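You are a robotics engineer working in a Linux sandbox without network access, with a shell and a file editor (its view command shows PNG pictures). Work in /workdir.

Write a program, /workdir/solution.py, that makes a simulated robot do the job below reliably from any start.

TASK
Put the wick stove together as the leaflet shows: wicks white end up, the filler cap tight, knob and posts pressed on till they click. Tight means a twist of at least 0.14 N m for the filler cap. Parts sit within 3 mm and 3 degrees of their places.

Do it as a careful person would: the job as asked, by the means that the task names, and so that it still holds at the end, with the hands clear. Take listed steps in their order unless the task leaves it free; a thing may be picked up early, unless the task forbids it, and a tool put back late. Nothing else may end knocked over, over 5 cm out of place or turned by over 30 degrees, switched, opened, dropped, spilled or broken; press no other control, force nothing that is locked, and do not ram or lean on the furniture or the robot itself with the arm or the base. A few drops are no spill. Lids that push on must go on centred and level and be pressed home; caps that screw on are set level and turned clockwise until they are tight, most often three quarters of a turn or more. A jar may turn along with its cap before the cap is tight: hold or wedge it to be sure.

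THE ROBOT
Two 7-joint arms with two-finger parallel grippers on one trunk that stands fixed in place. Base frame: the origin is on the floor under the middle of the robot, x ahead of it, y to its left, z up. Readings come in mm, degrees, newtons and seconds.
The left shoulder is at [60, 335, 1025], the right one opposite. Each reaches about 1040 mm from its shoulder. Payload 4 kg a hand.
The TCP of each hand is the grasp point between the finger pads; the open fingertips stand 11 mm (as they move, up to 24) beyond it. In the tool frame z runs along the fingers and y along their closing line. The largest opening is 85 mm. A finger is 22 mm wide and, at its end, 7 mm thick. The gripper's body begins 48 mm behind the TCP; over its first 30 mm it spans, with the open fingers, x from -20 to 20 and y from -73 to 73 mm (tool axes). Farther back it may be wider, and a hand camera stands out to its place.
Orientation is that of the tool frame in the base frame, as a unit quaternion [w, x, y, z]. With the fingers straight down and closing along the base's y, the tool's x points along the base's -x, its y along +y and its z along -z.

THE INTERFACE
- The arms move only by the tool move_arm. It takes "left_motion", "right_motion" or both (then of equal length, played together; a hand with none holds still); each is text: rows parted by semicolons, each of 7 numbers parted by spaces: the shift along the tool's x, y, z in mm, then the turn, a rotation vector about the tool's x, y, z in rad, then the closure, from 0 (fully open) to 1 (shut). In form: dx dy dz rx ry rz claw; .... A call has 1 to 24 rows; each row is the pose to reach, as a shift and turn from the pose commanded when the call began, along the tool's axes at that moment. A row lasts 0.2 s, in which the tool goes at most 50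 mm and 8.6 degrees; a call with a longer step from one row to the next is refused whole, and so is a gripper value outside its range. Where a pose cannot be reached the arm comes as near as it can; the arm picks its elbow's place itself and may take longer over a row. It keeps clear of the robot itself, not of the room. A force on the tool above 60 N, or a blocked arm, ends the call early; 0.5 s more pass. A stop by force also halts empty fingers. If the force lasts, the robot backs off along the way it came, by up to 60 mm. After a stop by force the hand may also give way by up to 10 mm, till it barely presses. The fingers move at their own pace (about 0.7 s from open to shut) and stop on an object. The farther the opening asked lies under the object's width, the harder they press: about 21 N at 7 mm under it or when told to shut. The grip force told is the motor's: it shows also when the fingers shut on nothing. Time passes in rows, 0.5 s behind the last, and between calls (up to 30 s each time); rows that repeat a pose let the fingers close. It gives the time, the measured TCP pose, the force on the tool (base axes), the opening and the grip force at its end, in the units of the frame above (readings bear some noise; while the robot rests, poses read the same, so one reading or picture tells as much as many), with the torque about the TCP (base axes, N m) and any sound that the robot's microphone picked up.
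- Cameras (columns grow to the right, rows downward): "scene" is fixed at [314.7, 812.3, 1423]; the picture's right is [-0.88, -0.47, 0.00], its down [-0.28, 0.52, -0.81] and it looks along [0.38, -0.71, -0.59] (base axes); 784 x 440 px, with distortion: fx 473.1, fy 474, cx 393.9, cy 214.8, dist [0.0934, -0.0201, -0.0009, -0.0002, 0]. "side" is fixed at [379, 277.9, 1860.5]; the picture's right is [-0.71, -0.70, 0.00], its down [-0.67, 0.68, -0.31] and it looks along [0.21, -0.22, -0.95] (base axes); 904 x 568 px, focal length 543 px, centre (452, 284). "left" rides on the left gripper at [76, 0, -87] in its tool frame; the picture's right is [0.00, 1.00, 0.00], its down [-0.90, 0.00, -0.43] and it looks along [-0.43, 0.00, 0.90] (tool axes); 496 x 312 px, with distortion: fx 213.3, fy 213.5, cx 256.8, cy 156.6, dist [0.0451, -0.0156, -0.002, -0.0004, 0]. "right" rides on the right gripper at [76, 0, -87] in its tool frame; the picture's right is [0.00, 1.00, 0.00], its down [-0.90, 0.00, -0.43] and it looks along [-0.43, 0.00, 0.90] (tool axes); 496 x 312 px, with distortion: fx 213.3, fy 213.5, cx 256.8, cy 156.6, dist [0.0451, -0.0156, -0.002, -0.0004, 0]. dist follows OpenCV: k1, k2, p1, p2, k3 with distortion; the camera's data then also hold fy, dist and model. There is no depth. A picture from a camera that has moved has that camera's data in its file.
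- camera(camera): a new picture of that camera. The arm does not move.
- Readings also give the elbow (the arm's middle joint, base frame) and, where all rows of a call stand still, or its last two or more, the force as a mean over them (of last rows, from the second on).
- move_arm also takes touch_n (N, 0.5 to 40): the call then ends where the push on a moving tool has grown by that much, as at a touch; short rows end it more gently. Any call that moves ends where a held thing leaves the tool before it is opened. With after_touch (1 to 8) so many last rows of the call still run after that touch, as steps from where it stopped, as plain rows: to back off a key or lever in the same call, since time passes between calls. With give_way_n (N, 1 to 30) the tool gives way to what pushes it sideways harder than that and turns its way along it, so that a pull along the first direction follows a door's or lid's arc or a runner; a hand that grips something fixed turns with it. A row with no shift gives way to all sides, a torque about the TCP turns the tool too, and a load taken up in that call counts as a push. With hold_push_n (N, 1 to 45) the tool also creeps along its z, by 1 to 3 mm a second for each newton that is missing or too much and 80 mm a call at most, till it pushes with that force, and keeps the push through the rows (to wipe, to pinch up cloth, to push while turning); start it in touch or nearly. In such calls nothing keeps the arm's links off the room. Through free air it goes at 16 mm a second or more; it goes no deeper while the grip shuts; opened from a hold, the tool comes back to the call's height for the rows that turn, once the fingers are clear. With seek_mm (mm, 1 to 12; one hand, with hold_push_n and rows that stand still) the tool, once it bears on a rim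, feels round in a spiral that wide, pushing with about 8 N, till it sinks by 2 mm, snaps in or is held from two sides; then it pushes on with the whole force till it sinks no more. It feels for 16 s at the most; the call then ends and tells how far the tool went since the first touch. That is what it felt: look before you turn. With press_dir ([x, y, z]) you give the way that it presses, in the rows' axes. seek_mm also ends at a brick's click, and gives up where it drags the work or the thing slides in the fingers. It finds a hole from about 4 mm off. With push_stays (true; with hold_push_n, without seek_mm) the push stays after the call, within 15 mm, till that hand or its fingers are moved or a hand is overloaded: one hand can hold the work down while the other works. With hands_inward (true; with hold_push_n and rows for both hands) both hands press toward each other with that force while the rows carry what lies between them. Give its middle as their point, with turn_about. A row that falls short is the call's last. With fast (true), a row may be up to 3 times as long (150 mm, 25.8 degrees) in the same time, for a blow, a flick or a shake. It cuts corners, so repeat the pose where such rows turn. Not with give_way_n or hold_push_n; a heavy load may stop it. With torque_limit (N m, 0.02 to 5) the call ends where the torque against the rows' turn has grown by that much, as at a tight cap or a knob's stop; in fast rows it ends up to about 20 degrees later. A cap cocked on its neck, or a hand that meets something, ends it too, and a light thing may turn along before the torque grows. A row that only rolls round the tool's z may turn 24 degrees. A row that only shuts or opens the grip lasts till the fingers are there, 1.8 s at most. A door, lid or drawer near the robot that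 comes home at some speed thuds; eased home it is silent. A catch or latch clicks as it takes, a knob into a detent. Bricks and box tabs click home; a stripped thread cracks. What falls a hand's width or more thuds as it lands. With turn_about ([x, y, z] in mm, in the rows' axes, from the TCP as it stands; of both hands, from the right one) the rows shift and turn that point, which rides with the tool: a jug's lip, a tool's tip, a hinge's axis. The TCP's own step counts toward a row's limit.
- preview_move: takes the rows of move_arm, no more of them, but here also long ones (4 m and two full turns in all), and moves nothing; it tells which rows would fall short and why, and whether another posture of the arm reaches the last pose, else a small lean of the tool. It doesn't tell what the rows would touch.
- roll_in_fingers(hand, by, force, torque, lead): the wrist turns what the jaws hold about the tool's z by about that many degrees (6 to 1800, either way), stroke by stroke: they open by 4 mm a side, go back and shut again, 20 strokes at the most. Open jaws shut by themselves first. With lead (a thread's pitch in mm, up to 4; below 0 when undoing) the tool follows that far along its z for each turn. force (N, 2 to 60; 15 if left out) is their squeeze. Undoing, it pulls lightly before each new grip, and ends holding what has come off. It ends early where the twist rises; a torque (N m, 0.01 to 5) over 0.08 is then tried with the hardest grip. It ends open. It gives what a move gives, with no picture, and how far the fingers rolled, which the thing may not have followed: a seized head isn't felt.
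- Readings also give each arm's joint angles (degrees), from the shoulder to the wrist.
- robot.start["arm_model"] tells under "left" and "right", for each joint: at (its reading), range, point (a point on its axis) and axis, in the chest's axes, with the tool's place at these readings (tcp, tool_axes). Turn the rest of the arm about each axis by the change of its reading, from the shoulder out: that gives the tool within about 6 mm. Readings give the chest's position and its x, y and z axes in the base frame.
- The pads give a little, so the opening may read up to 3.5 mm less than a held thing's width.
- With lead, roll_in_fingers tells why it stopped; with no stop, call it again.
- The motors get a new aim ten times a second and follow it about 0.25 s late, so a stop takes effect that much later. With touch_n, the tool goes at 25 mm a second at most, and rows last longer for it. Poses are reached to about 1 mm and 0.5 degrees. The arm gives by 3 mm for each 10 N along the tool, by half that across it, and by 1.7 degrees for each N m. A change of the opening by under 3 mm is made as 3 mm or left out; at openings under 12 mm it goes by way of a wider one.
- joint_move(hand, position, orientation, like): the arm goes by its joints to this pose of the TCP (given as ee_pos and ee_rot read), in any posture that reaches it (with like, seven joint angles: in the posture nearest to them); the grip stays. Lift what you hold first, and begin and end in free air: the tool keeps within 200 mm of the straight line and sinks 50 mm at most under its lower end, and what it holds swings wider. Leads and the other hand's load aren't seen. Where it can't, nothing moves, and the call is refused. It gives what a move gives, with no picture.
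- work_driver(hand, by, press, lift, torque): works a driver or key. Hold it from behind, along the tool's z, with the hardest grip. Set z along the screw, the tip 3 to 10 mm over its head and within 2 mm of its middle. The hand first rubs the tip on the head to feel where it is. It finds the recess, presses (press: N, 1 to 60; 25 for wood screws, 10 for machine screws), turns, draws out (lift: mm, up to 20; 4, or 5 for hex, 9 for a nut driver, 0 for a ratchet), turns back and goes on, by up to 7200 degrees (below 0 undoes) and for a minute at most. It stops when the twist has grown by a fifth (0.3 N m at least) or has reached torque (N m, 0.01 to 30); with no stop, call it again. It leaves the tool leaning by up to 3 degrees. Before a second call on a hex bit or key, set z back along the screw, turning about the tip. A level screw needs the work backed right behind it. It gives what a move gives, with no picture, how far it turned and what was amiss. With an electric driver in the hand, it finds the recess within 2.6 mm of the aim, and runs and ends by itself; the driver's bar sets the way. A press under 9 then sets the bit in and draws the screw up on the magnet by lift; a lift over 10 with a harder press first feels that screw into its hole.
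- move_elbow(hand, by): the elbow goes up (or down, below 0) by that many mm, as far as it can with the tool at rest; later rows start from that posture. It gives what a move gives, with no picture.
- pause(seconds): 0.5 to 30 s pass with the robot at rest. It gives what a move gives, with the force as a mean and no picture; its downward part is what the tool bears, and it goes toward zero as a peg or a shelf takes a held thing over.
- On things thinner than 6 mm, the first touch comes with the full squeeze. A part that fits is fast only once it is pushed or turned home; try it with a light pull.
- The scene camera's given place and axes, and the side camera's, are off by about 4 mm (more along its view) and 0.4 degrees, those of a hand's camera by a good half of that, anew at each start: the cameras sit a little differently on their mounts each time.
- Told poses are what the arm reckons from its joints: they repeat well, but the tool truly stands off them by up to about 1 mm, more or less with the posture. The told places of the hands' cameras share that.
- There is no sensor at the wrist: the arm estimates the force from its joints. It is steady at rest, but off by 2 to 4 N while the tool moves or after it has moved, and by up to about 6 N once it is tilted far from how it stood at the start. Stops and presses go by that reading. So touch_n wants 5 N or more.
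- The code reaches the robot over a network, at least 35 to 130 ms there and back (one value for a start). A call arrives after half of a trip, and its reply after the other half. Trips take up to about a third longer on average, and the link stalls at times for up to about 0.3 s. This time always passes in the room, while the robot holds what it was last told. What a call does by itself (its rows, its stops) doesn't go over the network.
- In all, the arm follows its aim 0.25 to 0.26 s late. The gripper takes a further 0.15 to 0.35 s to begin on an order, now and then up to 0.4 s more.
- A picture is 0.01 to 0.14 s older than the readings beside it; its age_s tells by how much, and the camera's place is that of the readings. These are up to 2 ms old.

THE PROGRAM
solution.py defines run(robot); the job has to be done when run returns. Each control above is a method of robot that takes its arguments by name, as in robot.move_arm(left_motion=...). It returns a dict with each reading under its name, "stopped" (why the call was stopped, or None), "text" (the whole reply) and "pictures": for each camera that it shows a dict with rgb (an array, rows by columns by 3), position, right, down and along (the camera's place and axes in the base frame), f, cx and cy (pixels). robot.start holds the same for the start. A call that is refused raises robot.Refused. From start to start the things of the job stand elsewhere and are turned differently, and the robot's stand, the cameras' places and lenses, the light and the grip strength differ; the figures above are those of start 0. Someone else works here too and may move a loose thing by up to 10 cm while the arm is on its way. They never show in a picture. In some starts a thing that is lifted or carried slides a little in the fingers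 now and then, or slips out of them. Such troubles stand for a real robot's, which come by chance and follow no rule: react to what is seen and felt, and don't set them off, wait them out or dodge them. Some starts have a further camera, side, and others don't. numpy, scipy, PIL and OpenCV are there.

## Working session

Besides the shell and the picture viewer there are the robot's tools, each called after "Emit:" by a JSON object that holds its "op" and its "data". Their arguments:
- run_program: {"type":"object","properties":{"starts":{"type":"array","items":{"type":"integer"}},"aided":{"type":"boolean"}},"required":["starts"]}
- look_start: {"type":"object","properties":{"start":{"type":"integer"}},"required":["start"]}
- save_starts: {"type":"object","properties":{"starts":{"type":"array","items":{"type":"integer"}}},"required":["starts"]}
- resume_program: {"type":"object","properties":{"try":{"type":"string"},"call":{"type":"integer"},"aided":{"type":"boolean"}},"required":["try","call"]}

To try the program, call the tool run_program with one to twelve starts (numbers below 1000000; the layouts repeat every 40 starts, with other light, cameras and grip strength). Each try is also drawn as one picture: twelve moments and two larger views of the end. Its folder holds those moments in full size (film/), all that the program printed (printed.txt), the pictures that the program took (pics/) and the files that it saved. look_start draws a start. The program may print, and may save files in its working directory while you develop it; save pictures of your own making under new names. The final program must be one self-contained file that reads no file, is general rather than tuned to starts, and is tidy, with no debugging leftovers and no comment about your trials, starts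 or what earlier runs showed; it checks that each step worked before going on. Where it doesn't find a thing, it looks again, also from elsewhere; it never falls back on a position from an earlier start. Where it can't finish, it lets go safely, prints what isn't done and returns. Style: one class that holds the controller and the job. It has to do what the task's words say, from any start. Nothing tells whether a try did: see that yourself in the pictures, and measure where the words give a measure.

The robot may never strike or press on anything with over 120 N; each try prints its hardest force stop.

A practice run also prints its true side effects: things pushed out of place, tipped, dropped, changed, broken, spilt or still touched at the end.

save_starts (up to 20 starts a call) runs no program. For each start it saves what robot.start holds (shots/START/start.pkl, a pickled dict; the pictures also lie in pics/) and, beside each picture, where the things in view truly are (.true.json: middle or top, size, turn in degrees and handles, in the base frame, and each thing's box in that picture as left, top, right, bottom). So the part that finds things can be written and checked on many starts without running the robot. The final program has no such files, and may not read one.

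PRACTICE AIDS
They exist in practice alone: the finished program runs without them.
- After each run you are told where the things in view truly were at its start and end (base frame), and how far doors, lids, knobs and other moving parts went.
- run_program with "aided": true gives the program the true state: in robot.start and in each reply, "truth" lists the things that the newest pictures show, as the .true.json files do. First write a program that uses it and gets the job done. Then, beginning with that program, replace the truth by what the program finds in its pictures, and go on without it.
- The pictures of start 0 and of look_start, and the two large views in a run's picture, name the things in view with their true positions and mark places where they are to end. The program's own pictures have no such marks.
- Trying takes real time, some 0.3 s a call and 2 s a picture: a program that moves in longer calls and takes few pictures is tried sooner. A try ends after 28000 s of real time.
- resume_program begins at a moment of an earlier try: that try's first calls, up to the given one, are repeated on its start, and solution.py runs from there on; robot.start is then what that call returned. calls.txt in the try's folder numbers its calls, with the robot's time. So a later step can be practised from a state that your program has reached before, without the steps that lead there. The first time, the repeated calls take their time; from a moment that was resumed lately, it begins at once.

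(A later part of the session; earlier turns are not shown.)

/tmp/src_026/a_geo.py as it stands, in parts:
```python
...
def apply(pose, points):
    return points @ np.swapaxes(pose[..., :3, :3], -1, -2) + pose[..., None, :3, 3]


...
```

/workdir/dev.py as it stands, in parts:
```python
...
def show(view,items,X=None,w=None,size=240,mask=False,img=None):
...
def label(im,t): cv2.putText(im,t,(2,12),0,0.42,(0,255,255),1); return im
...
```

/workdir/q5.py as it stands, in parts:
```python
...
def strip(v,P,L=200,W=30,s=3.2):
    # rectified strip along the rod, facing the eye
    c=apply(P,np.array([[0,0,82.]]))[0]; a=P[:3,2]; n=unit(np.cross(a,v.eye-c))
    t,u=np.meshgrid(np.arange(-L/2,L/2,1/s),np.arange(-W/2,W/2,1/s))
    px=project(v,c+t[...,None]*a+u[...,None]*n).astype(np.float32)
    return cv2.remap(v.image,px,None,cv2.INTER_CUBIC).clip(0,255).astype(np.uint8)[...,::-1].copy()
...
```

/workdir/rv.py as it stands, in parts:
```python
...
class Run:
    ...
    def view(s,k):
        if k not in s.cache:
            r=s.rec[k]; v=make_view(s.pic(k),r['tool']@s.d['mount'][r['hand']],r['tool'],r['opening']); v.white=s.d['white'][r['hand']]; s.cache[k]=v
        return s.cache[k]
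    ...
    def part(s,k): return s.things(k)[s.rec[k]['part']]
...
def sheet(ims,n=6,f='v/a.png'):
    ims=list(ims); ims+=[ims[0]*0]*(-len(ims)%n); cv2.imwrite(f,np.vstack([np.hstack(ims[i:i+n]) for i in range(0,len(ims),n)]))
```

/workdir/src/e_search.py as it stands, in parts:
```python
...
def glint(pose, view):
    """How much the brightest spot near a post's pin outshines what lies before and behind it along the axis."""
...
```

View /workdir/v/a.png

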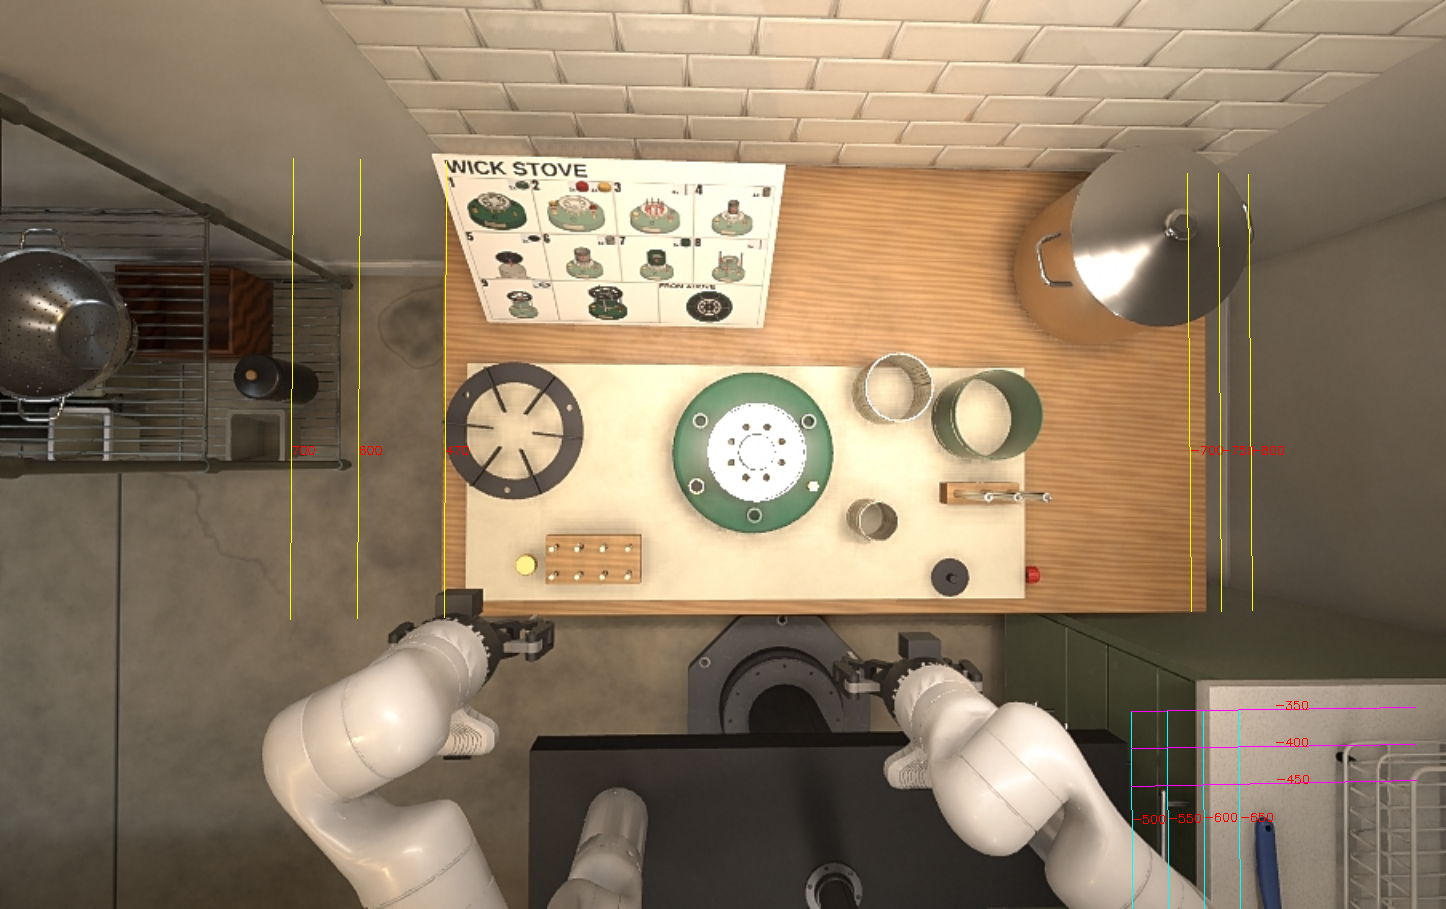

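View /workdir/v/b.png

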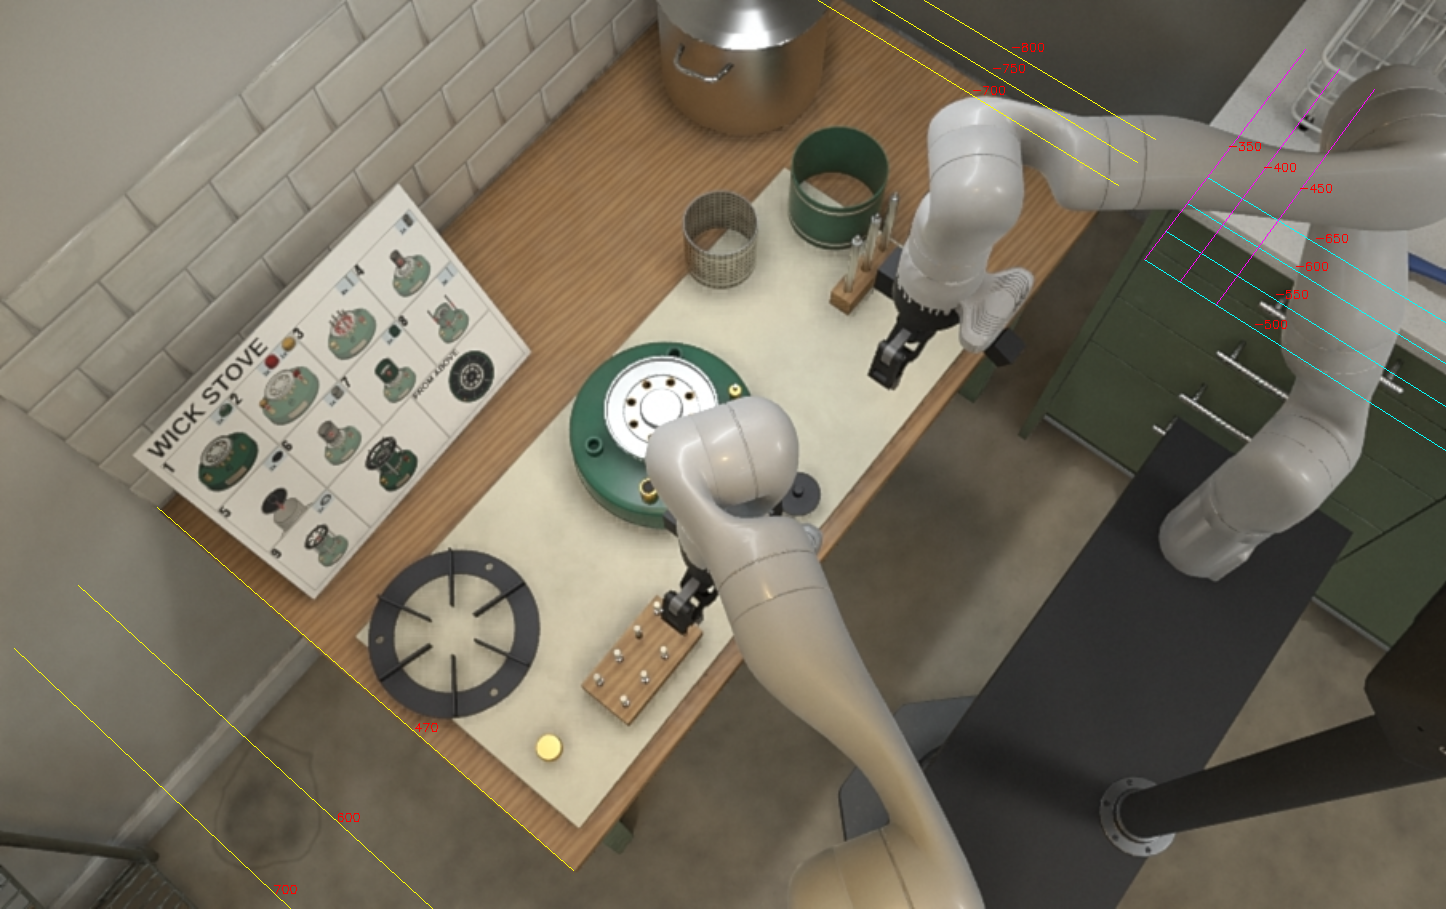

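```bash
cd /workdir && for s in 121 132; do echo == $s; awk '/DROP post/{f=1} f' runs/029_start$s/log.txt | cut -c1-170 | grep -v "find_in_holes False" | awk '/   tap /{printf "%s%s ", $3=="True"?"T":"f", $4; t=1; next} {if(t) print ""; t=0; print}' ; done; echo; sed -n '/^1045\//,/^1107\//p' runs/029_start123/log.txt | cut -c1-150|  awk '/   tap /{printf "%s%s ", $3=="True"?"T":"f", $4; t=1; next} {if(t) print ""; t=0; print}'; sed -n '/^763\//,/^820\//p' runs/029_start130/log.txt | cut -c1-150|  awk '/   tap /{printf "%s%s ", $3=="True"?"T":"f", $4; t=1; next} {if(t) print ""; t=0; print}'
```

```text
== 121
893/239 DROP post [ -85.1 -142.1  158.6]
893/239 TROUBLE bring>insert>travel it slipped out of the fingers {'ev': 0.14, 's': 0.37}
917/249  locate post [-194.7 -170.     6. ] T90 {'ev': 0.14, 's': 0.55} err[ 1.3 -1.   1. ] T90/90 cpu59
917/249  plan_fitting post right c5.1 w12/28 pitch60 at[21.5  0.  87.9] drop0
924/250  pick ev0.45 moved[-0.4 -0.3 -2.8] w11.7 f33.9 err[ 0.8 -1.1 -0.9] T89/90
929/251    sight hold[-0.5 -0.1 -0.4]r[ 0.  -0.2  0.1] err[ 0.6  0.  -0.6] T0/1
932/252   register [-0.2 -0.7  0.4]r[-0.   0.1  0. ] err[0.5 0.1 0.2] T0/1
Tz62.7 
935/252    ! ['heard: snap']
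935/252  press True F[-5.7, 1.3, 21.4]
939/253  confirm ev0.45 misfit0.25 err[ 0.7  0.3 -0.7] T0/0
939/253  plan_fitting post right c1.2 w12/28 pitch15 at[  1.9   1.9 147.8] drop0
946/254  pick ev0.16 moved[-0.1 -0.2 -0.6] w12.0 f33.9 err[-104.6 -272.2  -62.5] T0/0
948/254 DROP post [ -77.5 -241.   147.1]
948/254 TROUBLE bring>insert>travel it slipped out of the fingers {'ev': 0.16, 's': 0.55}
972/264  locate post [ -52.7 -200.2    5.8] T90 {'ev': 0.16, 's': 0.92} err[ -96.4 -121.9 -138.2] T90/0 cpu49
972/264  plan_fitting post none
972/264   plan_aside right c7.1 o28 pitch90 at[23.2 -0.  84. ] to[ 118. -462.   -6.] drop0 cpu70
980/265   pick ev0.35 moved[-0.3 -0.6 -1. ] w11.7 f33.9 err[ -96.5 -122.5 -139.3] T90/0
986/265  lay_aside done cpu71
1011/275  locate post [  62.5 -521.8   -6. ] T90 {'ev': 0.35, 's': 0.88} err[  19.3 -442.3 -150. ] T90/0 cpu47
1011/275  plan_fitting post right c4.7 w12/28 pitch60 at[21.5  0.  87.9] drop0 cpu8
1019/276  pick ev0.45 moved[-0.6  0.4 -1.9] w12.0 f34.0 err[  18.6 -442.5 -151.6] T90/0
1024/277    sight hold[-0.3 -1.   0. ]r[ 0.3 -0.1 -0.6] err[-145.7   64.3   26.5] T1/0
1027/278   register [-0.6 -0.4  0.1]r[ 0.  0. -0.] err[-134.5   79.1   22.4] T0/0
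Tz63.1 
1030/278    ! ['heard: snap']
1030/278  press True F[-4.2, -3.4, 25.3]
1034/279  confirm ev0.45 misfit0.30 err[-134.    78.2   -0.7] T1/0
1034/279  plan_fitting post right c1.2 w12/28 pitch15 at[  1.9   1.9 147.8] drop0
1042/280  pick ev0.17 moved[ 0.  -0.3 -0.8] w12.0 f33.7 err[-104.8 -312.3  -62.8] T0/0
1044/280 DROP post [ -64.5 -275.1  187. ]
1044/280 TROUBLE bring>insert>travel it slipped out of the fingers {'ev': 0.17, 's': 0.88}
1074/292  locate post [ -58.  -282.9   36.1] T70 {'ev': 0.05, 's': 0.75} err[-102.4 -204.  -109.1] T70/0 cpu52
1074/292  plan_fitting post right c4.0 w12/28 pitch15 at[  2.6   0.  147.8] drop0
1080/293  pick ev0.17 moved[1.9 0.9 2. ] w11.7 f33.9 err[-101.6 -203.3 -108.1] T70/0
1086/294    sight hold[ 5.7 -0.4  0.7]r[0.2 2.6 0. ] err[-24.2 163.6  27.3] T3/0
1089/295   register [-0.2  0.9  0.4]r[ 0.1 -0.   0.3] err[  0.7 155.9  21.9] T0/0
Tz76.5 Tz70.9 Tz77.5 Tz77.4 Tz77.5 Tz77.6 Tz77.5 
1113/296    sight hold[7.4 3.7 1.5]r[-1.6  3.2 -0.1] err[-13.2 155.5  27.7] T5/0
1116/297   register [-0.7  1.1  0.6]r[ 0.1 -0.   0.3] err[ -0.4 158.3  21.3] T0/0
Tz83.1 Tz77.6 Tz77.8 Tz77.6 Tz77.8 Tz77.9 Tz78.0 
1138/297 TROUBLE bring>insert it doesn't go onto its seat {'ev': 0.17, 's': 0.75}
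1139/297    ! ['right hand out of reach, approached as far as the arm can: row 3 (row 3: joint 4 at its end (1 is at the shoulder); short by 18.0 mm and 0.0 degrees)']
1139/297 TROUBLE empty_hands>travel the arm didn't get there {'ev': 0.17, 's': 0.75}
1170/309  locate post [ 47.1 100.5 149.3] T16 {'ev': 0.09, 's': 0.38} err[  2.7 177.7   4.9] T16/0 cpu63
1170/309  plan_fitting post left c1.8 w12/28 pitch15 at[  1.3  -2.3 147.8] drop0
1177/310  pick ev0.15 moved[0.6 0.  1.6] w12.0 f33.6 err[  2.7 177.9   6.5] T16/0
1182/311    sight hold[-2.  -0.8 -1. ]r[ 0.3 -0.7  0.1] err[  6.2 191.5  27.1] T1/0
1185/312   register [-0.1 -0.  -0.7]r[-0.1 -0.  -0.1] err[  0.6 156.8  22.2] T0/0
Tz72.9 Tz76.3 Tz76.4 Tz76.4 Tz76.4 Tz76.1 Tz76.0 
1209/313    sight hold[3.3 0.7 1.1]r[-0.3  1.4 -0.1] err[  6.2 190.5  27.5] T1/0
1212/314   register [-0.1  0.  -0.6]r[-0.1 -0.  -0.1] err[ -0.1 155.9  21.2] T0/0
Tz80.7 Tz71.7 Tz76.1 Tz76.0 Tz76.3 Tz76.3 Tz76.2 
1234/314 TROUBLE bring>insert it doesn't go onto its seat {'ev': 0.15, 's': 0.38}
1267/326  locate post [ 47.9 101.8 147.9] T18 {'ev': 0.01, 's': 0.36} err[  3.4 179.    3.5] T18/0 cpu66
1267/326  plan_fitting post left c1.6 w12/28 pitch15 at[  1.3  -2.3 147.8] drop0
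1272/327  pick ev0.14 moved[ 0.5 -0.2  2. ] w11.7 f33.7 err[  3.8 179.1   5.3] T18/0
1277/328    sight hold[-1.8 -1.  -0. ]r[ 0.4 -0.9  0.1] err[  6.1 192.   27.5] T1/0
1280/329   register [ 0.2 -0.2 -0.7]r[-0.1 -0.  -0.2] err[  1.4 157.1  22.7] T0/0
Tz71.2 Tz76.2 Tz76.4 Tz76.4 Tz76.5 Tz76.3 Tz76.4 
1304/330    sight hold[1.9 0.6 0.8]r[-0.3  0.7 -0.1] err[  5.8 191.   26.7] T0/0
1307/331   register [ 0.1  0.  -0.7]r[-0.1 -0.  -0.1] err[ -0.5 155.1  20.6] T1/0
Tz82.1 Tz69.7 Tz75.7 Tz75.8 Tz75.7 fz53.4 
1325/331  press False F[2.6, 3.5, 3.0]
1326/331    ! ['heard: thud']
1328/332 TROUBLE bring>confirm it can't be seen on its seat {'ev': 0.05, 's': 0.36}
1357/344  locate post [120.9  99.4   5.8] T90 {'ev': 0.03, 's': 0.79} err[  78.   176.7 -138.1] T90/0 cpu57
1357/344  plan_fitting post none
1357/344   plan_aside left c16.8 o28 pitch60 at[20.8  5.6 11.9] to[ -78. -200.    6.] drop0 cpu87
1365/345   pick ev0.42 moved[ 0.1 -2.6 -2.5] w12.0 f34.2 err[  78.6  175.4 -141.7] T91/0
1371/345  lay_aside done cpu89
1393/355  locate post [-158.1 -201.1    6. ] T90 {'ev': 0.42, 's': 0.78} err[-202.4 -122.6 -138. ] T90/0 cpu50
1393/355  plan_fitting post left c5.0 w12/28 pitch60 at[21.5  0.  87.9] drop0
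1402/356  pick ev0.44 moved[-1.6 -1.5 -2.4] w11.7 f34.4 err[-204.  -123.5 -140.3] T90/0
1407/357    sight hold[-0.8 -0.1  0.6]r[-0.  -0.5 -0.3] err[ 15.5 146.6  28.1] T1/0
1410/358   register [-0.8 -0.3 -0.3]r[ 0.  0. -0.] err[  0.9 156.5  21.6] T0/0
Tz61.8 
1413/358    ! ['heard: snap']
1413/358  press True F[-0.4, 1.9, 30.3]
1417/359  confirm ev0.44 misfit0.31 err[  1.  156.   -0.8] T1/0
1422/361  locate pan support [ 53.7 262.7   9. ] T0 {'ev': 0.44, 's': 0.47} err[0.3 0.2 0. ] T0/0
1422/361  plan_fitting pan support left c1.0 w3.6/19.6 pitch0 at[39.   0.  30.6] drop0
1427/362  pick ev0.27 moved[-0.2 -0.1 -1.1] w3.9 f30.9 err[ 0.1  0.1 -1. ] T1/0
1429/362    ! ['heard: thud']
1429/362 DROP pan support [ 44.5 185.6 269.1]
1429/362 TROUBLE bring>insert>travel it slipped out of the fingers {'ev': 0.27, 's': 0.47}
1454/372  locate pan support [ 47.1 226.3   9. ] T0 {'ev': 0.27, 's': 0.46} err[-0.2 -0.3  0. ] T0/0 cpu20
1454/372  plan_fitting pan support left c1.0 w3.6/19.6 pitch0 at[39.  -0.  30.6] drop0
1459/373  pick ev0.27 moved[-0.1 -0.1 -0.9] w3.9 f30.3 err[-0.3 -0.4 -0.8] T0/0
1463/374    sight hold[ 0.2 -0.  -1.3]r[ 0.   0.1 -0. ] err[0.3 0.3 0.8] T0/0
1466/375   register [-0.4  0.4 -0.5]r[-0.1 -0.1  0.2] err[-0.1  0.3  0.9] T0/0
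Tz216.8 
1471/376  confirm ev0.29 misfit0.10 err[-0.2  0.2  1.1] T0/0
1475/378  inspect {'ev': 0.29, 's': 0.42} misfit0.78 err[ 0.2  0.3 -1.3] T0/0 cpu7
1477/378 END t3622.4 real5420 cpu1403 mem442
== 132
708/185 DROP post [ -48.1 -293.4  238.7]
708/185 TROUBLE bring>insert>travel it slipped out of the fingers {'ev': 0.39, 's': 0.36}
738/197  locate post [ -59.9 -201.1    6. ] T90 {'ev': 0.08, 's': 0.88} err[-0.2 -1.3 -1. ] T90/90 cpu68
738/197  plan_fitting post none
738/197   plan_aside right c7.2 o28 pitch90 at[23.2  0.  84. ] to[-218. -482.   -6.] drop0 cpu59
745/198   pick ev0.19 moved[-0.6  0.7 -0.4] w11.5 f27.6 err[-0.3 -0.6 -1.5] T90/90
751/198  lay_aside done cpu61
776/208  locate post [-163.3 -539.9   -6.1] T90 {'ev': 0.19, 's': 0.85} err[-5.7  2.1 -1. ] T90/90 cpu59
776/208  plan_fitting post right c4.8 w12/28 pitch60 at[21.5 -0.  87.9] drop0 cpu7
784/209  pick ev0.31 moved[ 3.   0.7 -1.7] w12.0 f27.8 err[-3.9  1.  -0.8] T89/90
789/210    sight hold[-0.4  1.  -1.9]r[-0.3 -1.6 -0.6] err[-0.1 -0.5 -2. ] T1/1
792/211   register [0.1 0.1 0.4]r[ 0.   0.  -0.1] err[-0.  -0.1 -1.9] T0/0
Tz63.1 
795/211    ! ['heard: snap']
795/211  press True F[-0.7, -1.0, 20.4]
799/212  confirm ev0.31 misfit0.23 err[-1.  -0.2 -2.3] T0/0
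799/212  plan_fitting post left c2.7 w12/28 pitch45 at[ 15.8   4.2 154.4] drop0
806/213  pick ev0.3 moved[ 1.  -0.2  0.3] w12.0 f27.7 err[-105.5 -272.4  -63.6] T0/0
808/213 DROP post [ -77.  -189.1  179.7]
808/213 TROUBLE bring>insert>travel it slipped out of the fingers {'ev': 0.3, 's': 0.85}
830/223  locate post [ -81.4 -192.9    6. ] T90 {'ev': 0.3, 's': 0.77} err[-127.4 -115.3 -139.9] T90/0 cpu65
830/223  plan_fitting post none
830/223   plan_aside right c7.7 o28 pitch90 at[23.2 -0.  84. ] to[-218. -482.   -6.] drop0 cpu41
837/224   pick ev0.24 moved[-1.8  0.3 -0.8] w11.5 f27.7 err[-127.8 -115.2 -141.6] T91/0
843/224  lay_aside done cpu43
868/234  locate post [-159.5 -539.9   -6.1] T90 {'ev': 0.24, 's': 0.68} err[-205.9 -460.8 -152. ] T90/0 cpu54
868/234  plan_fitting post right c4.9 w12/28 pitch60 at[21.5 -0.  87.9] drop0
876/235  pick ev0.3 moved[0.3 0.6 0.3] w12.0 f27.2 err[-205.5 -461.  -151.3] T90/0
881/236    sight hold[ 0.2 -0.4  0.4]r[0.1 0.6 0.3] err[-135.5  102.7   24.9] T1/0
884/237   register [-0.3 -0.4  1.1]r[0.  0.1 0.2] err[-135.5   77.8   20.3] T0/0
Tz65.2 
887/237    ! ['heard: snap']
887/237  press True F[0.8, -3.7, 19.4]
891/238  confirm ev0.3 misfit0.31 err[-136.2   78.1   -1.8] T1/0
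891/238  plan_fitting post left c3.1 w12/28 pitch45 at[ 15.8   4.2 154.4] drop0
898/239  pick ev0.33 moved[ 1.1 -0.2  0.4] w12.0 f27.7 err[-105.4 -312.2  -63.5] T1/0
900/239 DROP post [ -58.7 -273.4  191.5]
900/239 TROUBLE bring>insert>travel it slipped out of the fingers {'ev': 0.33, 's': 0.68}
931/251  locate post [ -64.6 -251.4   26.5] T75 {'ev': 0.07, 's': 0.79} err[-110.4 -173.2 -120.5] T75/0 cpu51
931/251  plan_fitting post left c4.7 w12/28 pitch60 at[10.5 10.5 92.6] drop0
941/252  pick ev0.38 moved[-0.5 -2.4  1.2] w11.5 f27.3 err[-110.8 -175.2 -117.9] T74/0
946/253    sight hold[1.4 0.2 2.6]r[-0.1  1.6 -0.1] err[ 19.1 144.3  25.2] T2/0
949/254   register [ 0.4 -1.1  0.9]r[-0.  -0.   0.2] err[ -0.5 155.7  20.6] T0/0
Tz73.3 Tz78.0 Tz77.7 Tz77.8 Tz77.9 Tz78.0 Tz77.8 
973/255    sight hold[0.4 1.4 0.2]r[-0.5  0.  -0.9] err[ 16.1 141.5  26.1] T2/0
976/256   register [ 0.5 -0.9  0.8]r[ 0.  -0.1  0.3] err[  1.  156.5  19.6] T1/0
Tz83.5 Tz78.0 Tz77.7 Tz72.1 Tz82.7 Tz78.8 Tz78.8 
998/256 TROUBLE bring>insert it doesn't go onto its seat {'ev': 0.38, 's': 0.79}
1028/266  locate post [ -65.8 -254.6   28.4] T74 {'ev': 0.38, 's': 0.8} err[-111.4 -176.3 -118.7] T74/0 cpu51
1028/266  plan_fitting post left c4.6 w12/28 pitch60 at[10.5 10.5 92.6] drop0
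1038/267  pick ev0.41 moved[ 0.5 -0.3  0.5] w11.5 f27.1 err[-110.6 -176.4 -117.6] T73/0
1043/268    sight hold[0.3 0.  0.6]r[-0.   0.2 -0.1] err[ 20.3 146.2  25.2] T1/0
1046/269   register [ 0.4 -1.3  0.9]r[ 0.  -0.1  0.2] err[  0.3 155.7  19.9] T0/0
Tz72.9 Tz78.0 Tz77.9 Tz78.0 Tz78.0 Tz77.9 Tz77.7 
1070/270    sight hold[1.3 1.  1.3]r[-0.4  1.2 -0.7] err[ 15.7 142.2  26.1] T3/0
1073/271   register [ 0.5 -0.9  1. ]r[ 0.  -0.1  0.2] err[  1.2 156.8  20.1] T0/0
Tz83.8 Tz78.2 Tz75.9 Tz72.0 Tz80.5 Tz81.5 Tz78.0 
1095/271 TROUBLE bring>insert it doesn't go onto its seat {'ev': 0.41, 's': 0.8}
1125/281  locate post [ -65.6 -249.2   27.7] T74 {'ev': 0.41, 's': 0.77} err[-111.2 -171.  -119.3] T74/0 cpu51
1125/281  plan_fitting post left c4.5 w12/28 pitch60 at[10.5 10.5 92.6] drop0
1135/282  pick ev0.39 moved[-0.2  0.  -0.8] w11.5 f27.4 err[-111.2 -170.7 -119.4] T74/0
1136/282    ! ['stopped in row 3 (left hand): the held thing left the tool']
1136/282 TROUBLE bring>insert>travel it slipped out of the fingers {'ev': 0.39, 's': 0.77}
1159/292  locate post [ -70.  -373.9   39. ] T90 {'ev': 0.39, 's': 0.22} err[-115.3 -296.1 -106.9] T90/0 cpu50
1159/292  plan_fitting post left c4.8 w12/28 pitch60 at[20.8 -5.6 87.9] drop0
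1170/293 TROUBLE bring>pick the fingers missed it {'ev': 0.12, 's': 0.22}
1203/305  locate post [ -70.3 -375.9   38.9] T90 {'ev': 0.05, 's': 0.24} err[-115.6 -298.1 -107. ] T90/0 cpu48
1203/305  plan_fitting post left c4.8 w12/28 pitch60 at[20.8 -5.6 87.9] drop0
1214/306 TROUBLE bring>pick the fingers missed it {'ev': 0.15, 's': 0.24}
1214/306 GAVE UP post
1216/306 END t2983.1 real4521 cpu1060 mem424

1045/293  locate post [ -80.6 -353.3   39.9] T65 {'ev': 0.04, 's': 0.49} err[-126.8 -276.2 -106. ] T65/0 cpu49
1045/293  plan_fitting post right c6.3 w12/28 pitch45 at[  7.   -1.9 156.2] drop0
1050/294  pick ev0.25 moved[1.3 0.5 0.1] w12.0 f21.1 err[-125.3 -275.9 -106.1] T65/0
1055/295    sight hold[ 0.1 -0.1  0.1]r[ 0. -0.  0.] err[ 14.2 135.7  25.9] T0/0
1058/296   register [ 0.5 -0.3  0. ]r[ 0. -0. -0.] err[ -0.1 155.2  21.9] T0/0
Tz70.8 Tz77.0 Tz77.2 Tz77.0 Tz77.0 Tz77.0 Tz77.0 
1082/297    sight hold[0.1 0.  0.1]r[-0.  0. -0.] err[ 10.7 136.8  27. ] T1/0
1085/298   register [ 0.3  0.1 -0. ]r[ 0. -0. -0.] err[  0.3 155.7  21.4] T0/0
Tz82.8 Tz71.1 Tz77.1 Tz76.8 Tz77.0 Tz76.9 Tz76.8 
1107/298 TROUBLE bring>insert it doesn't go onto its seat {'ev': 0.25, 's': 0.49}
763/196  pick ev0.41 moved[ 1.2 -0.2 -0.1] w11.5 f37.2 err[ -19.8 -251.9 -119.2] T78/164
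768/197    sight hold[-0.4 -0.   0.4]r[ 0.  -0.4 -0. ] err[-124.3   68.2   30.9] T0/164
771/198   register [ 0.6 -0.4 -0.1]r[ 0.   0.1 -0.1] err[-118.9   88.4   25.2] T0/164
Tz78.5 Tz78.8 Tz73.0 Tz77.0 Tz76.9 Tz77.1 Tz76.6 
795/199    sight hold[-1.3  0.6  2.5]r[-0.2 -1.8  0.3] err[-147.6   69.2   30.8] T2/163
798/200   register [0.8 0.7 0.1]r[-0.   0.   0.1] err[-111.3   85.    27.1] T1/162
Tz82.6 Tz71.2 Tz77.4 Tz77.1 Tz77.2 Tz77.2 Tz76.9 
820/200 TROUBLE bring>insert it doesn't go onto its seat {'ev': 0.41, 's': 0.44}
```

```bash
cd /workdir && cat q5.py | head -30; cat > q8.py <<'E'
from rv import *
ims=[]
for tag,ks,kp in [('029_start121',(281,282,293),293),('029_start123',(292,293,294),294),('029_start130',(194,195,196),196),('029_start132',(250,251,252),252),('029_start130',(175,176,177),177)]:
    R=Run(tag); t=R.part(kp); ks=(kp-2,kp-1,kp)
    for k in ks:
        v=R.view(k)
        for z in (4,160):
            X=apply(t.pose,np.array([[0,0,z]]))[0]
            ims.append(label(show(v,[],X,50,250),f"{k} {'foot' if z<9 else 'pin'} d{norm(v.eye-X):.0f}"))
sheet(ims,6)
E
python q8.py
```

```text
from rv import *
C=[('021_start11',111),('021_start11',132),('021_start18',142),('021_start18',153),('021_start18',172),('021_start18',183),('021_start2',132),('021_start2',162),('022_start2',136),('027_start57',139),('027_start57',160),('027_start57',180),('027_start57',191),('027_start57',221),('027_start57',297)]
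def strip(v,P,L=200,W=30,s=3.2):
    # rectified strip along the rod, facing the eye
    c=apply(P,np.array([[0,0,82.]]))[0]; a=P[:3,2]; n=unit(np.cross(a,v.eye-c))
    t,u=np.meshgrid(np.arange(-L/2,L/2,1/s),np.arange(-W/2,W/2,1/s))
    px=project(v,c+t[...,None]*a+u[...,None]*n).astype(np.float32)
    return cv2.remap(v.image,px,None,cv2.INTER_CUBIC).clip(0,255).astype(np.uint8)[...,::-1].copy()
if __name__=='__main__':
  ims=[]
  for tag,k in C:
    R=Run(tag); P=R.part(k+1).pose
    for j in (k-1,k,k+1):
        ims.append(label(strip(R.view(j),P),f"{tag[2:]} {j}"))
  sheet(ims,3)
```

View /workdir/v/a.png

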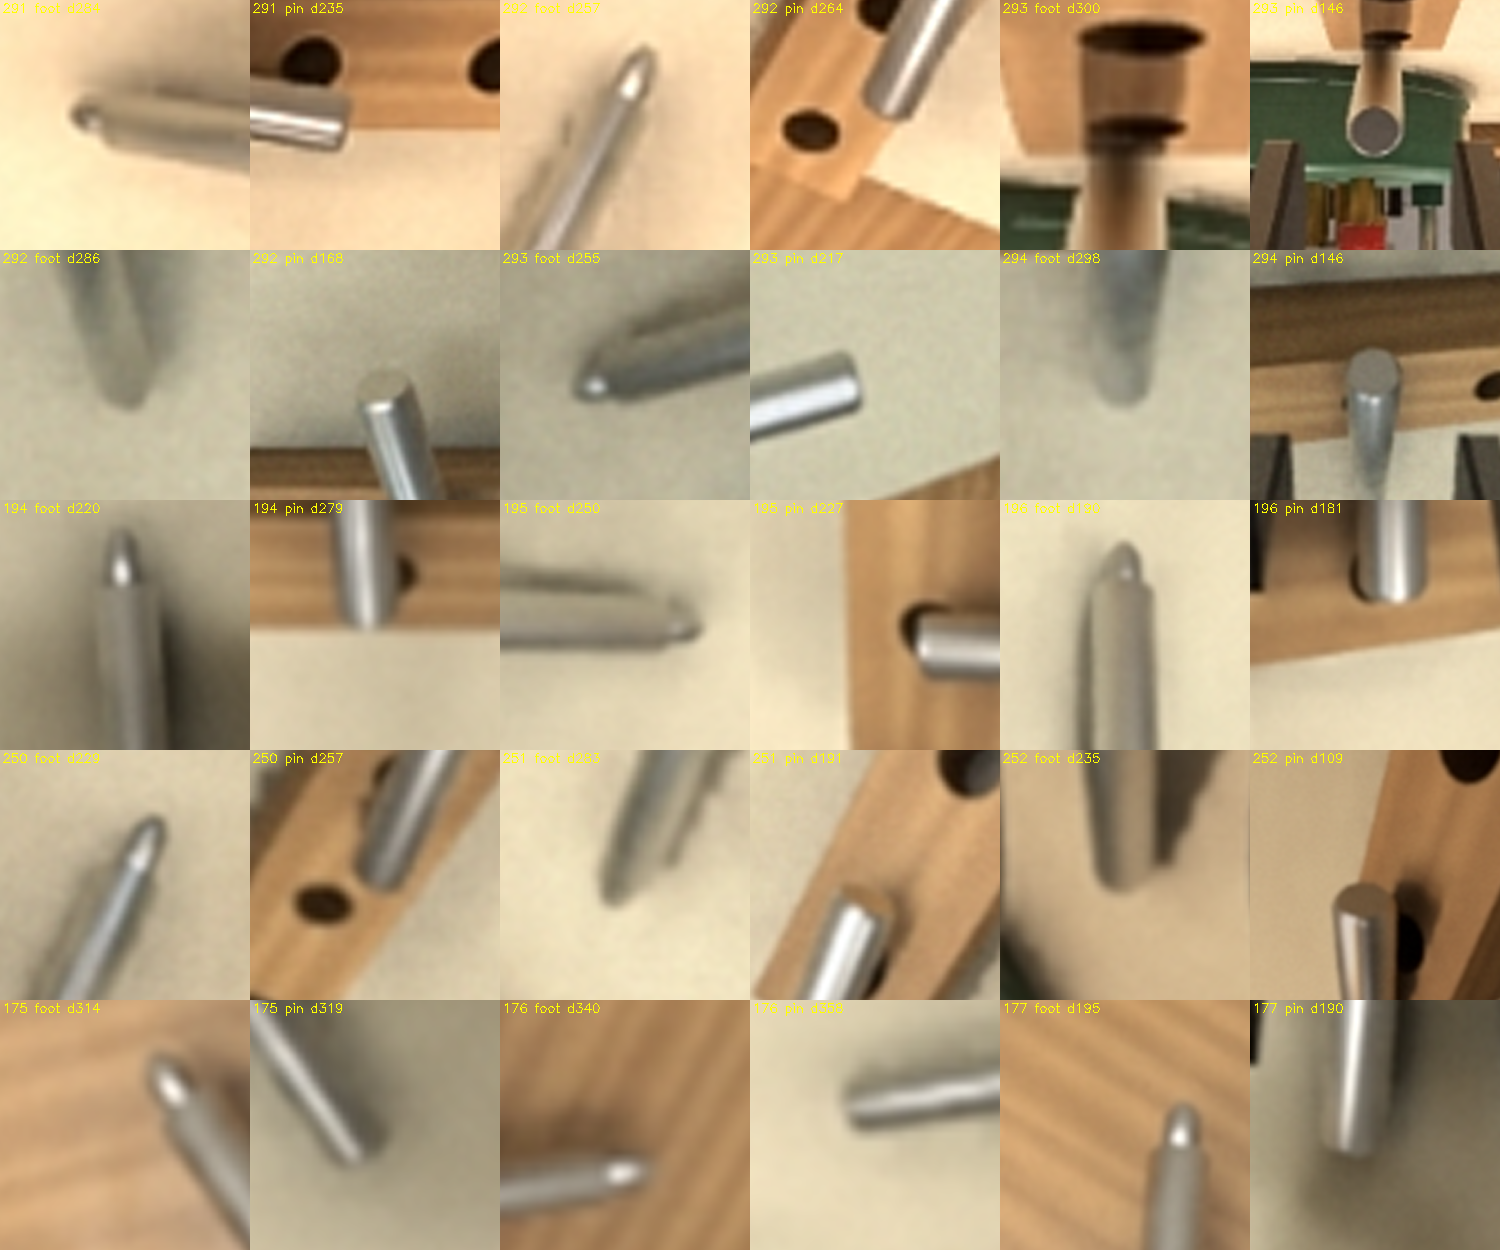

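```bash
cd /workdir && cat > q9.py <<'E'
from q5 import *
import re
C=[]
for d in sorted(glob.glob('runs/029_start*')):
    for l in open(d+'/log.txt'):
        m=re.match(r'\d+/(\d+) +locate post \[.*?\] T(\d+)',l)
        if m and 25<int(m.group(2))<155: C.append((d[5:],int(m.group(1))))
if __name__=='__main__':
  ims=[]
  for tag,k in C:
    R=Run(tag)
    if k+1 not in R.rec: continue
    t=R.part(k+1); P=t.pose
    if t.name!='post': continue
    for j in (k-1,k):
        v=R.view(j); ims.append(label(strip(v,P,200,26,1.9),f"{tag[9:]} {j} {glint(P@t.shape.flip,v):.2f} {glint(P,v):.2f}"))
  sheet(ims,4)
E
python q9.py
```

```text
(no output)
```

View /workdir/v/a.png

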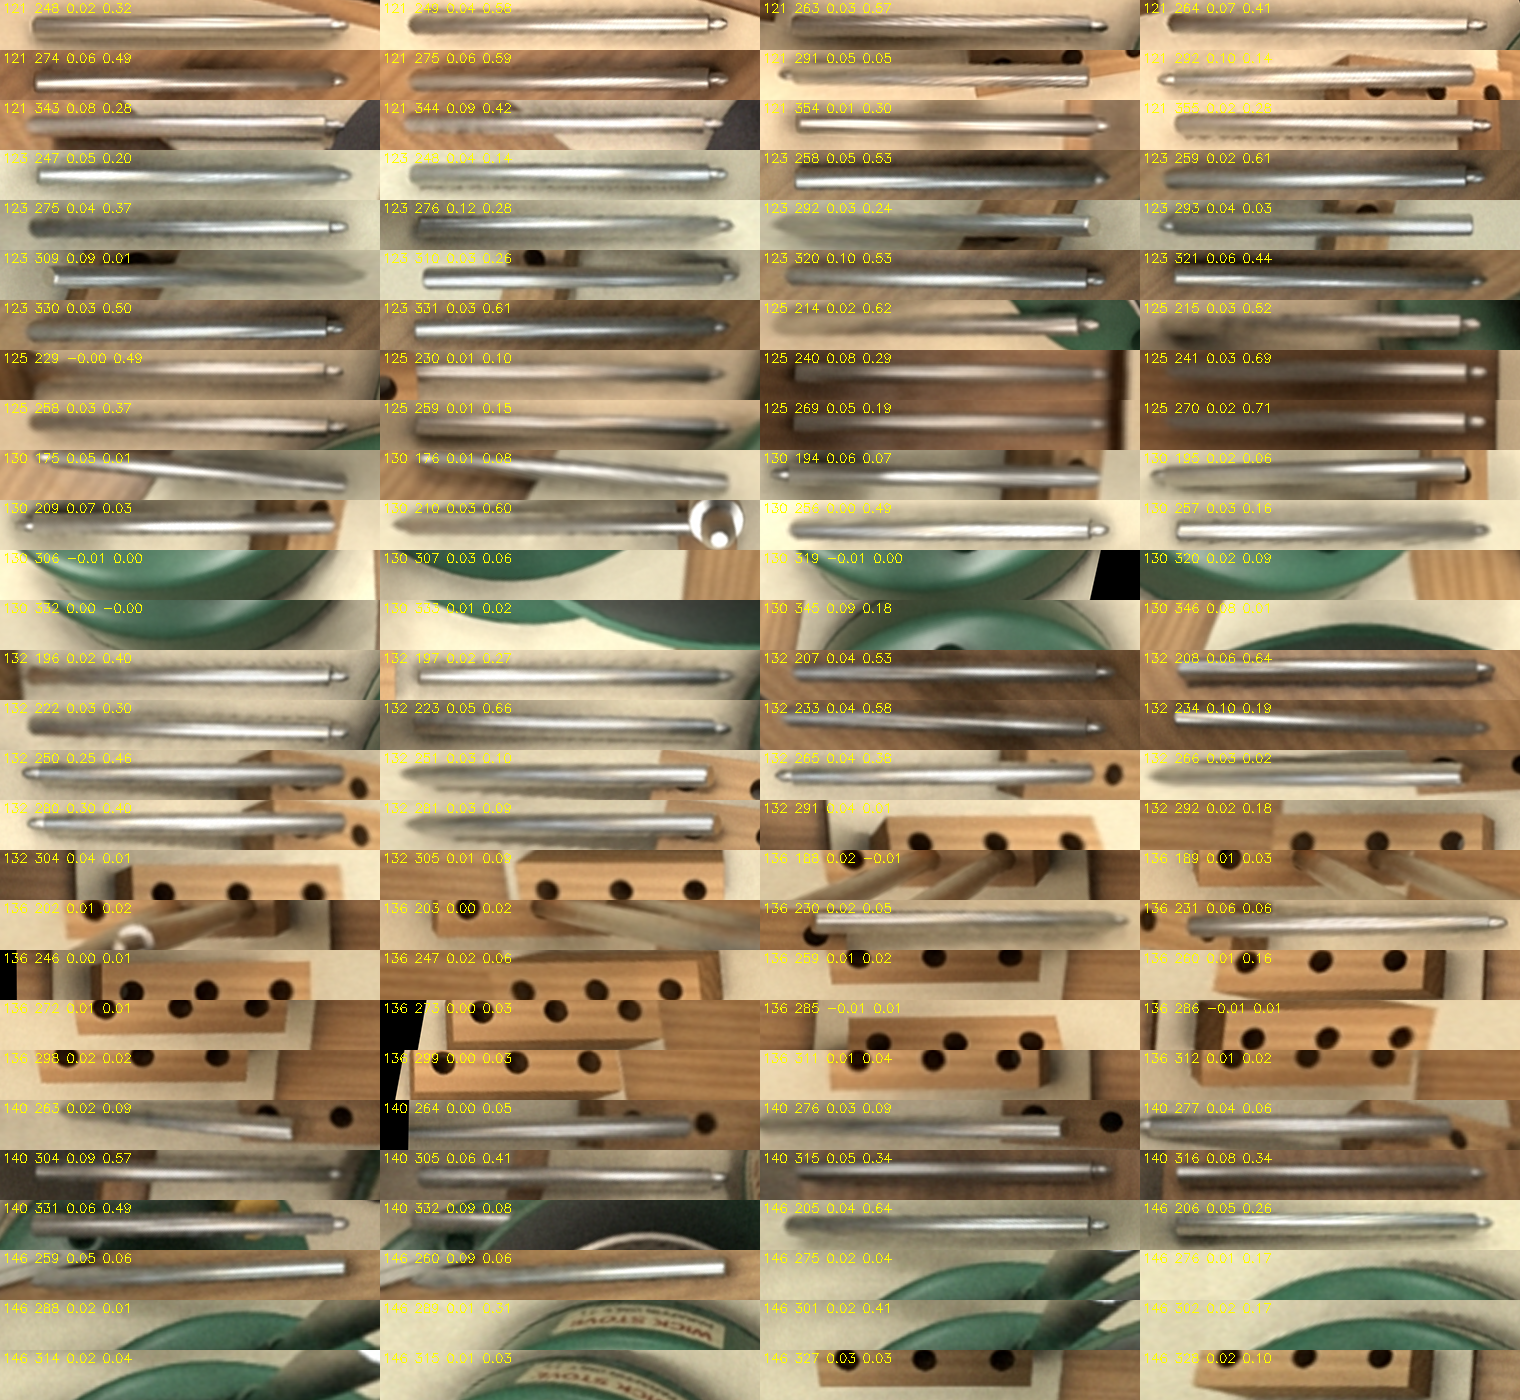

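```bash
cd /workdir && awk '/^919 /{f=1} /^993 /{f=0} f' runs/029_start130/moves.txt | cut -c1-190 | sed 's/J\[.*\] //' | head -90; echo; awk '/DROP post/{f=1} f' runs/029_start146/log.txt | cut -c1-190 | grep -v "find_in_holes False" | head -60
```

```text
737/196 DROP post [ -78.3 -179.1  150.8]
737/196 TROUBLE bring>insert>travel it slipped out of the fingers {'ev': 0.15, 's': 0.37}
761/206  locate post [-142.7 -195.4    5.9] T90 {'ev': 0.15, 's': 0.78} err[-0.3 -2.3 -1. ] T90/90 cpu63
761/206  plan_fitting post right c5.1 w12/28 pitch60 at[21.5  0.  87.9] drop0
769/207  pick ev0.41 moved[1.1 0.7 0.7] w12.0 f39.3 err[ 0.5 -1.6  0. ] T90/90
774/208    sight hold[-0.5 -0.  -0.3]r[ 0.  -0.5  0. ] err[-0.7 -0.1 -0.9] T0/0
777/209   register [0.7 0.7 1. ]r[-0.2 -0.1 -0.1] err[-0.2 -0.6 -1.4] T0/0
779/209    tap True z63.6 F[-0.9, 3.8, 3.9]
780/209    ! ['heard: snap']
780/209  press True F[-4.1, -0.7, 25.8]
784/210  confirm ev0.41 misfit0.12 err[-0.8 -1.  -2.1] T0/0
784/210  plan_fitting post right c1.6 w12/28 pitch15 at[ -2.2  -3.9 154.6] drop0
791/211  pick ev0.17 moved[ 0.1 -0.4  0.4] w12.0 f39.7 err[-105.6 -272.8  -63.3] T0/0
793/211 DROP post [ -87.1 -141.9  163.1]
793/211 TROUBLE bring>insert>travel it slipped out of the fingers {'ev': 0.17, 's': 0.78}
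794/211    ! ['heard: thud, thud']
817/221  locate post [ 45.3 -79.2 145.5] T1 {'ev': 0.17, 's': 0.34} err[-0.5 -2.1 -0.4] T1/0 cpu77
817/221  plan_fitting post left c1.8 w12/28 pitch30 at[ -4.9  -1.3 157.8] drop0 cpu11
824/222  pick ev0.13 moved[ 0.5  0.  -0.2] w12.0 f39.9 err[-0.2 -2.  -0.6] T1/0
825/222    ! ['stops so far: 1', 'stopped in row 8 (left hand): the arm was blocked']
825/222 TROUBLE bring>insert>travel the arm didn't get there {'ev': 0.13, 's': 0.34}
826/222    ! ['stops so far: 2', 'stopped in row 8 (left hand): the arm was blocked']
826/222 TROUBLE empty_hands>travel the arm didn't get there {'ev': 0.13, 's': 0.34}
827/222    ! ['stops so far: 2']
828/222    ! ['stops so far: 2']
829/222    ! ['stops so far: 2']
830/222    ! ['stops so far: 2']
832/223    ! ['stops so far: 2']
834/224    ! ['stops so far: 2']
836/225    ! ['stops so far: 2']
838/226    ! ['stops so far: 2']
839/226    ! ['stops so far: 2']
840/226    ! ['stops so far: 2']
842/227    ! ['stops so far: 2']
844/228    ! ['stops so far: 2']
846/229    ! ['stops so far: 2']
848/230    ! ['stops so far: 2']
850/231    ! ['stops so far: 2']
851/232  locate post [ 45.1 -79.4 146.3] T1 {'ev': 0.13, 's': 0.32} err[-0.7 -2.3  0.4] T1/0 cpu74
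851/232  plan_fitting post right c1.9 w12/28 pitch30 at[ -1.3  -4.9 157.8] drop0 cpu13
852/232    ! ['stops so far: 2']
854/233    ! ['stops so far: 2']
855/233    ! ['stops so far: 2']
856/233    ! ['stops so far: 2']
856/233  pick ev0.17 moved[ 1.   1.3 -0.6] w11.7 f40.3 err[-0.2 -1.8 -0.2] T1/0
857/233    ! ['stops so far: 3', 'stopped in row 7 (right hand): the arm was blocked']
857/233 TROUBLE bring>insert>travel the arm didn't get there {'ev': 0.17, 's': 0.32}
858/233    ! ['right hand out of reach, approached as far as the arm can: row 9 (row 9: joint 4 at its end (1 is at the shoulder); short by 16.0 mm and 0.0 degrees)', 'heard: pop', 'stops so
858/233 TROUBLE empty_hands>travel the arm didn't get there {'ev': 0.17, 's': 0.32}
859/233    ! ['stops so far: 3']
860/233    ! ['stops so far: 3']
861/233    ! ['stops so far: 3']
862/233    ! ['stops so far: 3']
862/233  plan_fitting post right c1.7 w12/28 pitch30 at[  5.1  -0.  157.8] drop0
863/233    ! ['heard: thud', 'stops so far: 3']
864/233    ! ['stops so far: 3']
865/233    ! ['stops so far: 3']
867/234    ! ['stops so far: 3']
868/234    ! ['stops so far: 3']
869/234    ! ['stops so far: 3']
```

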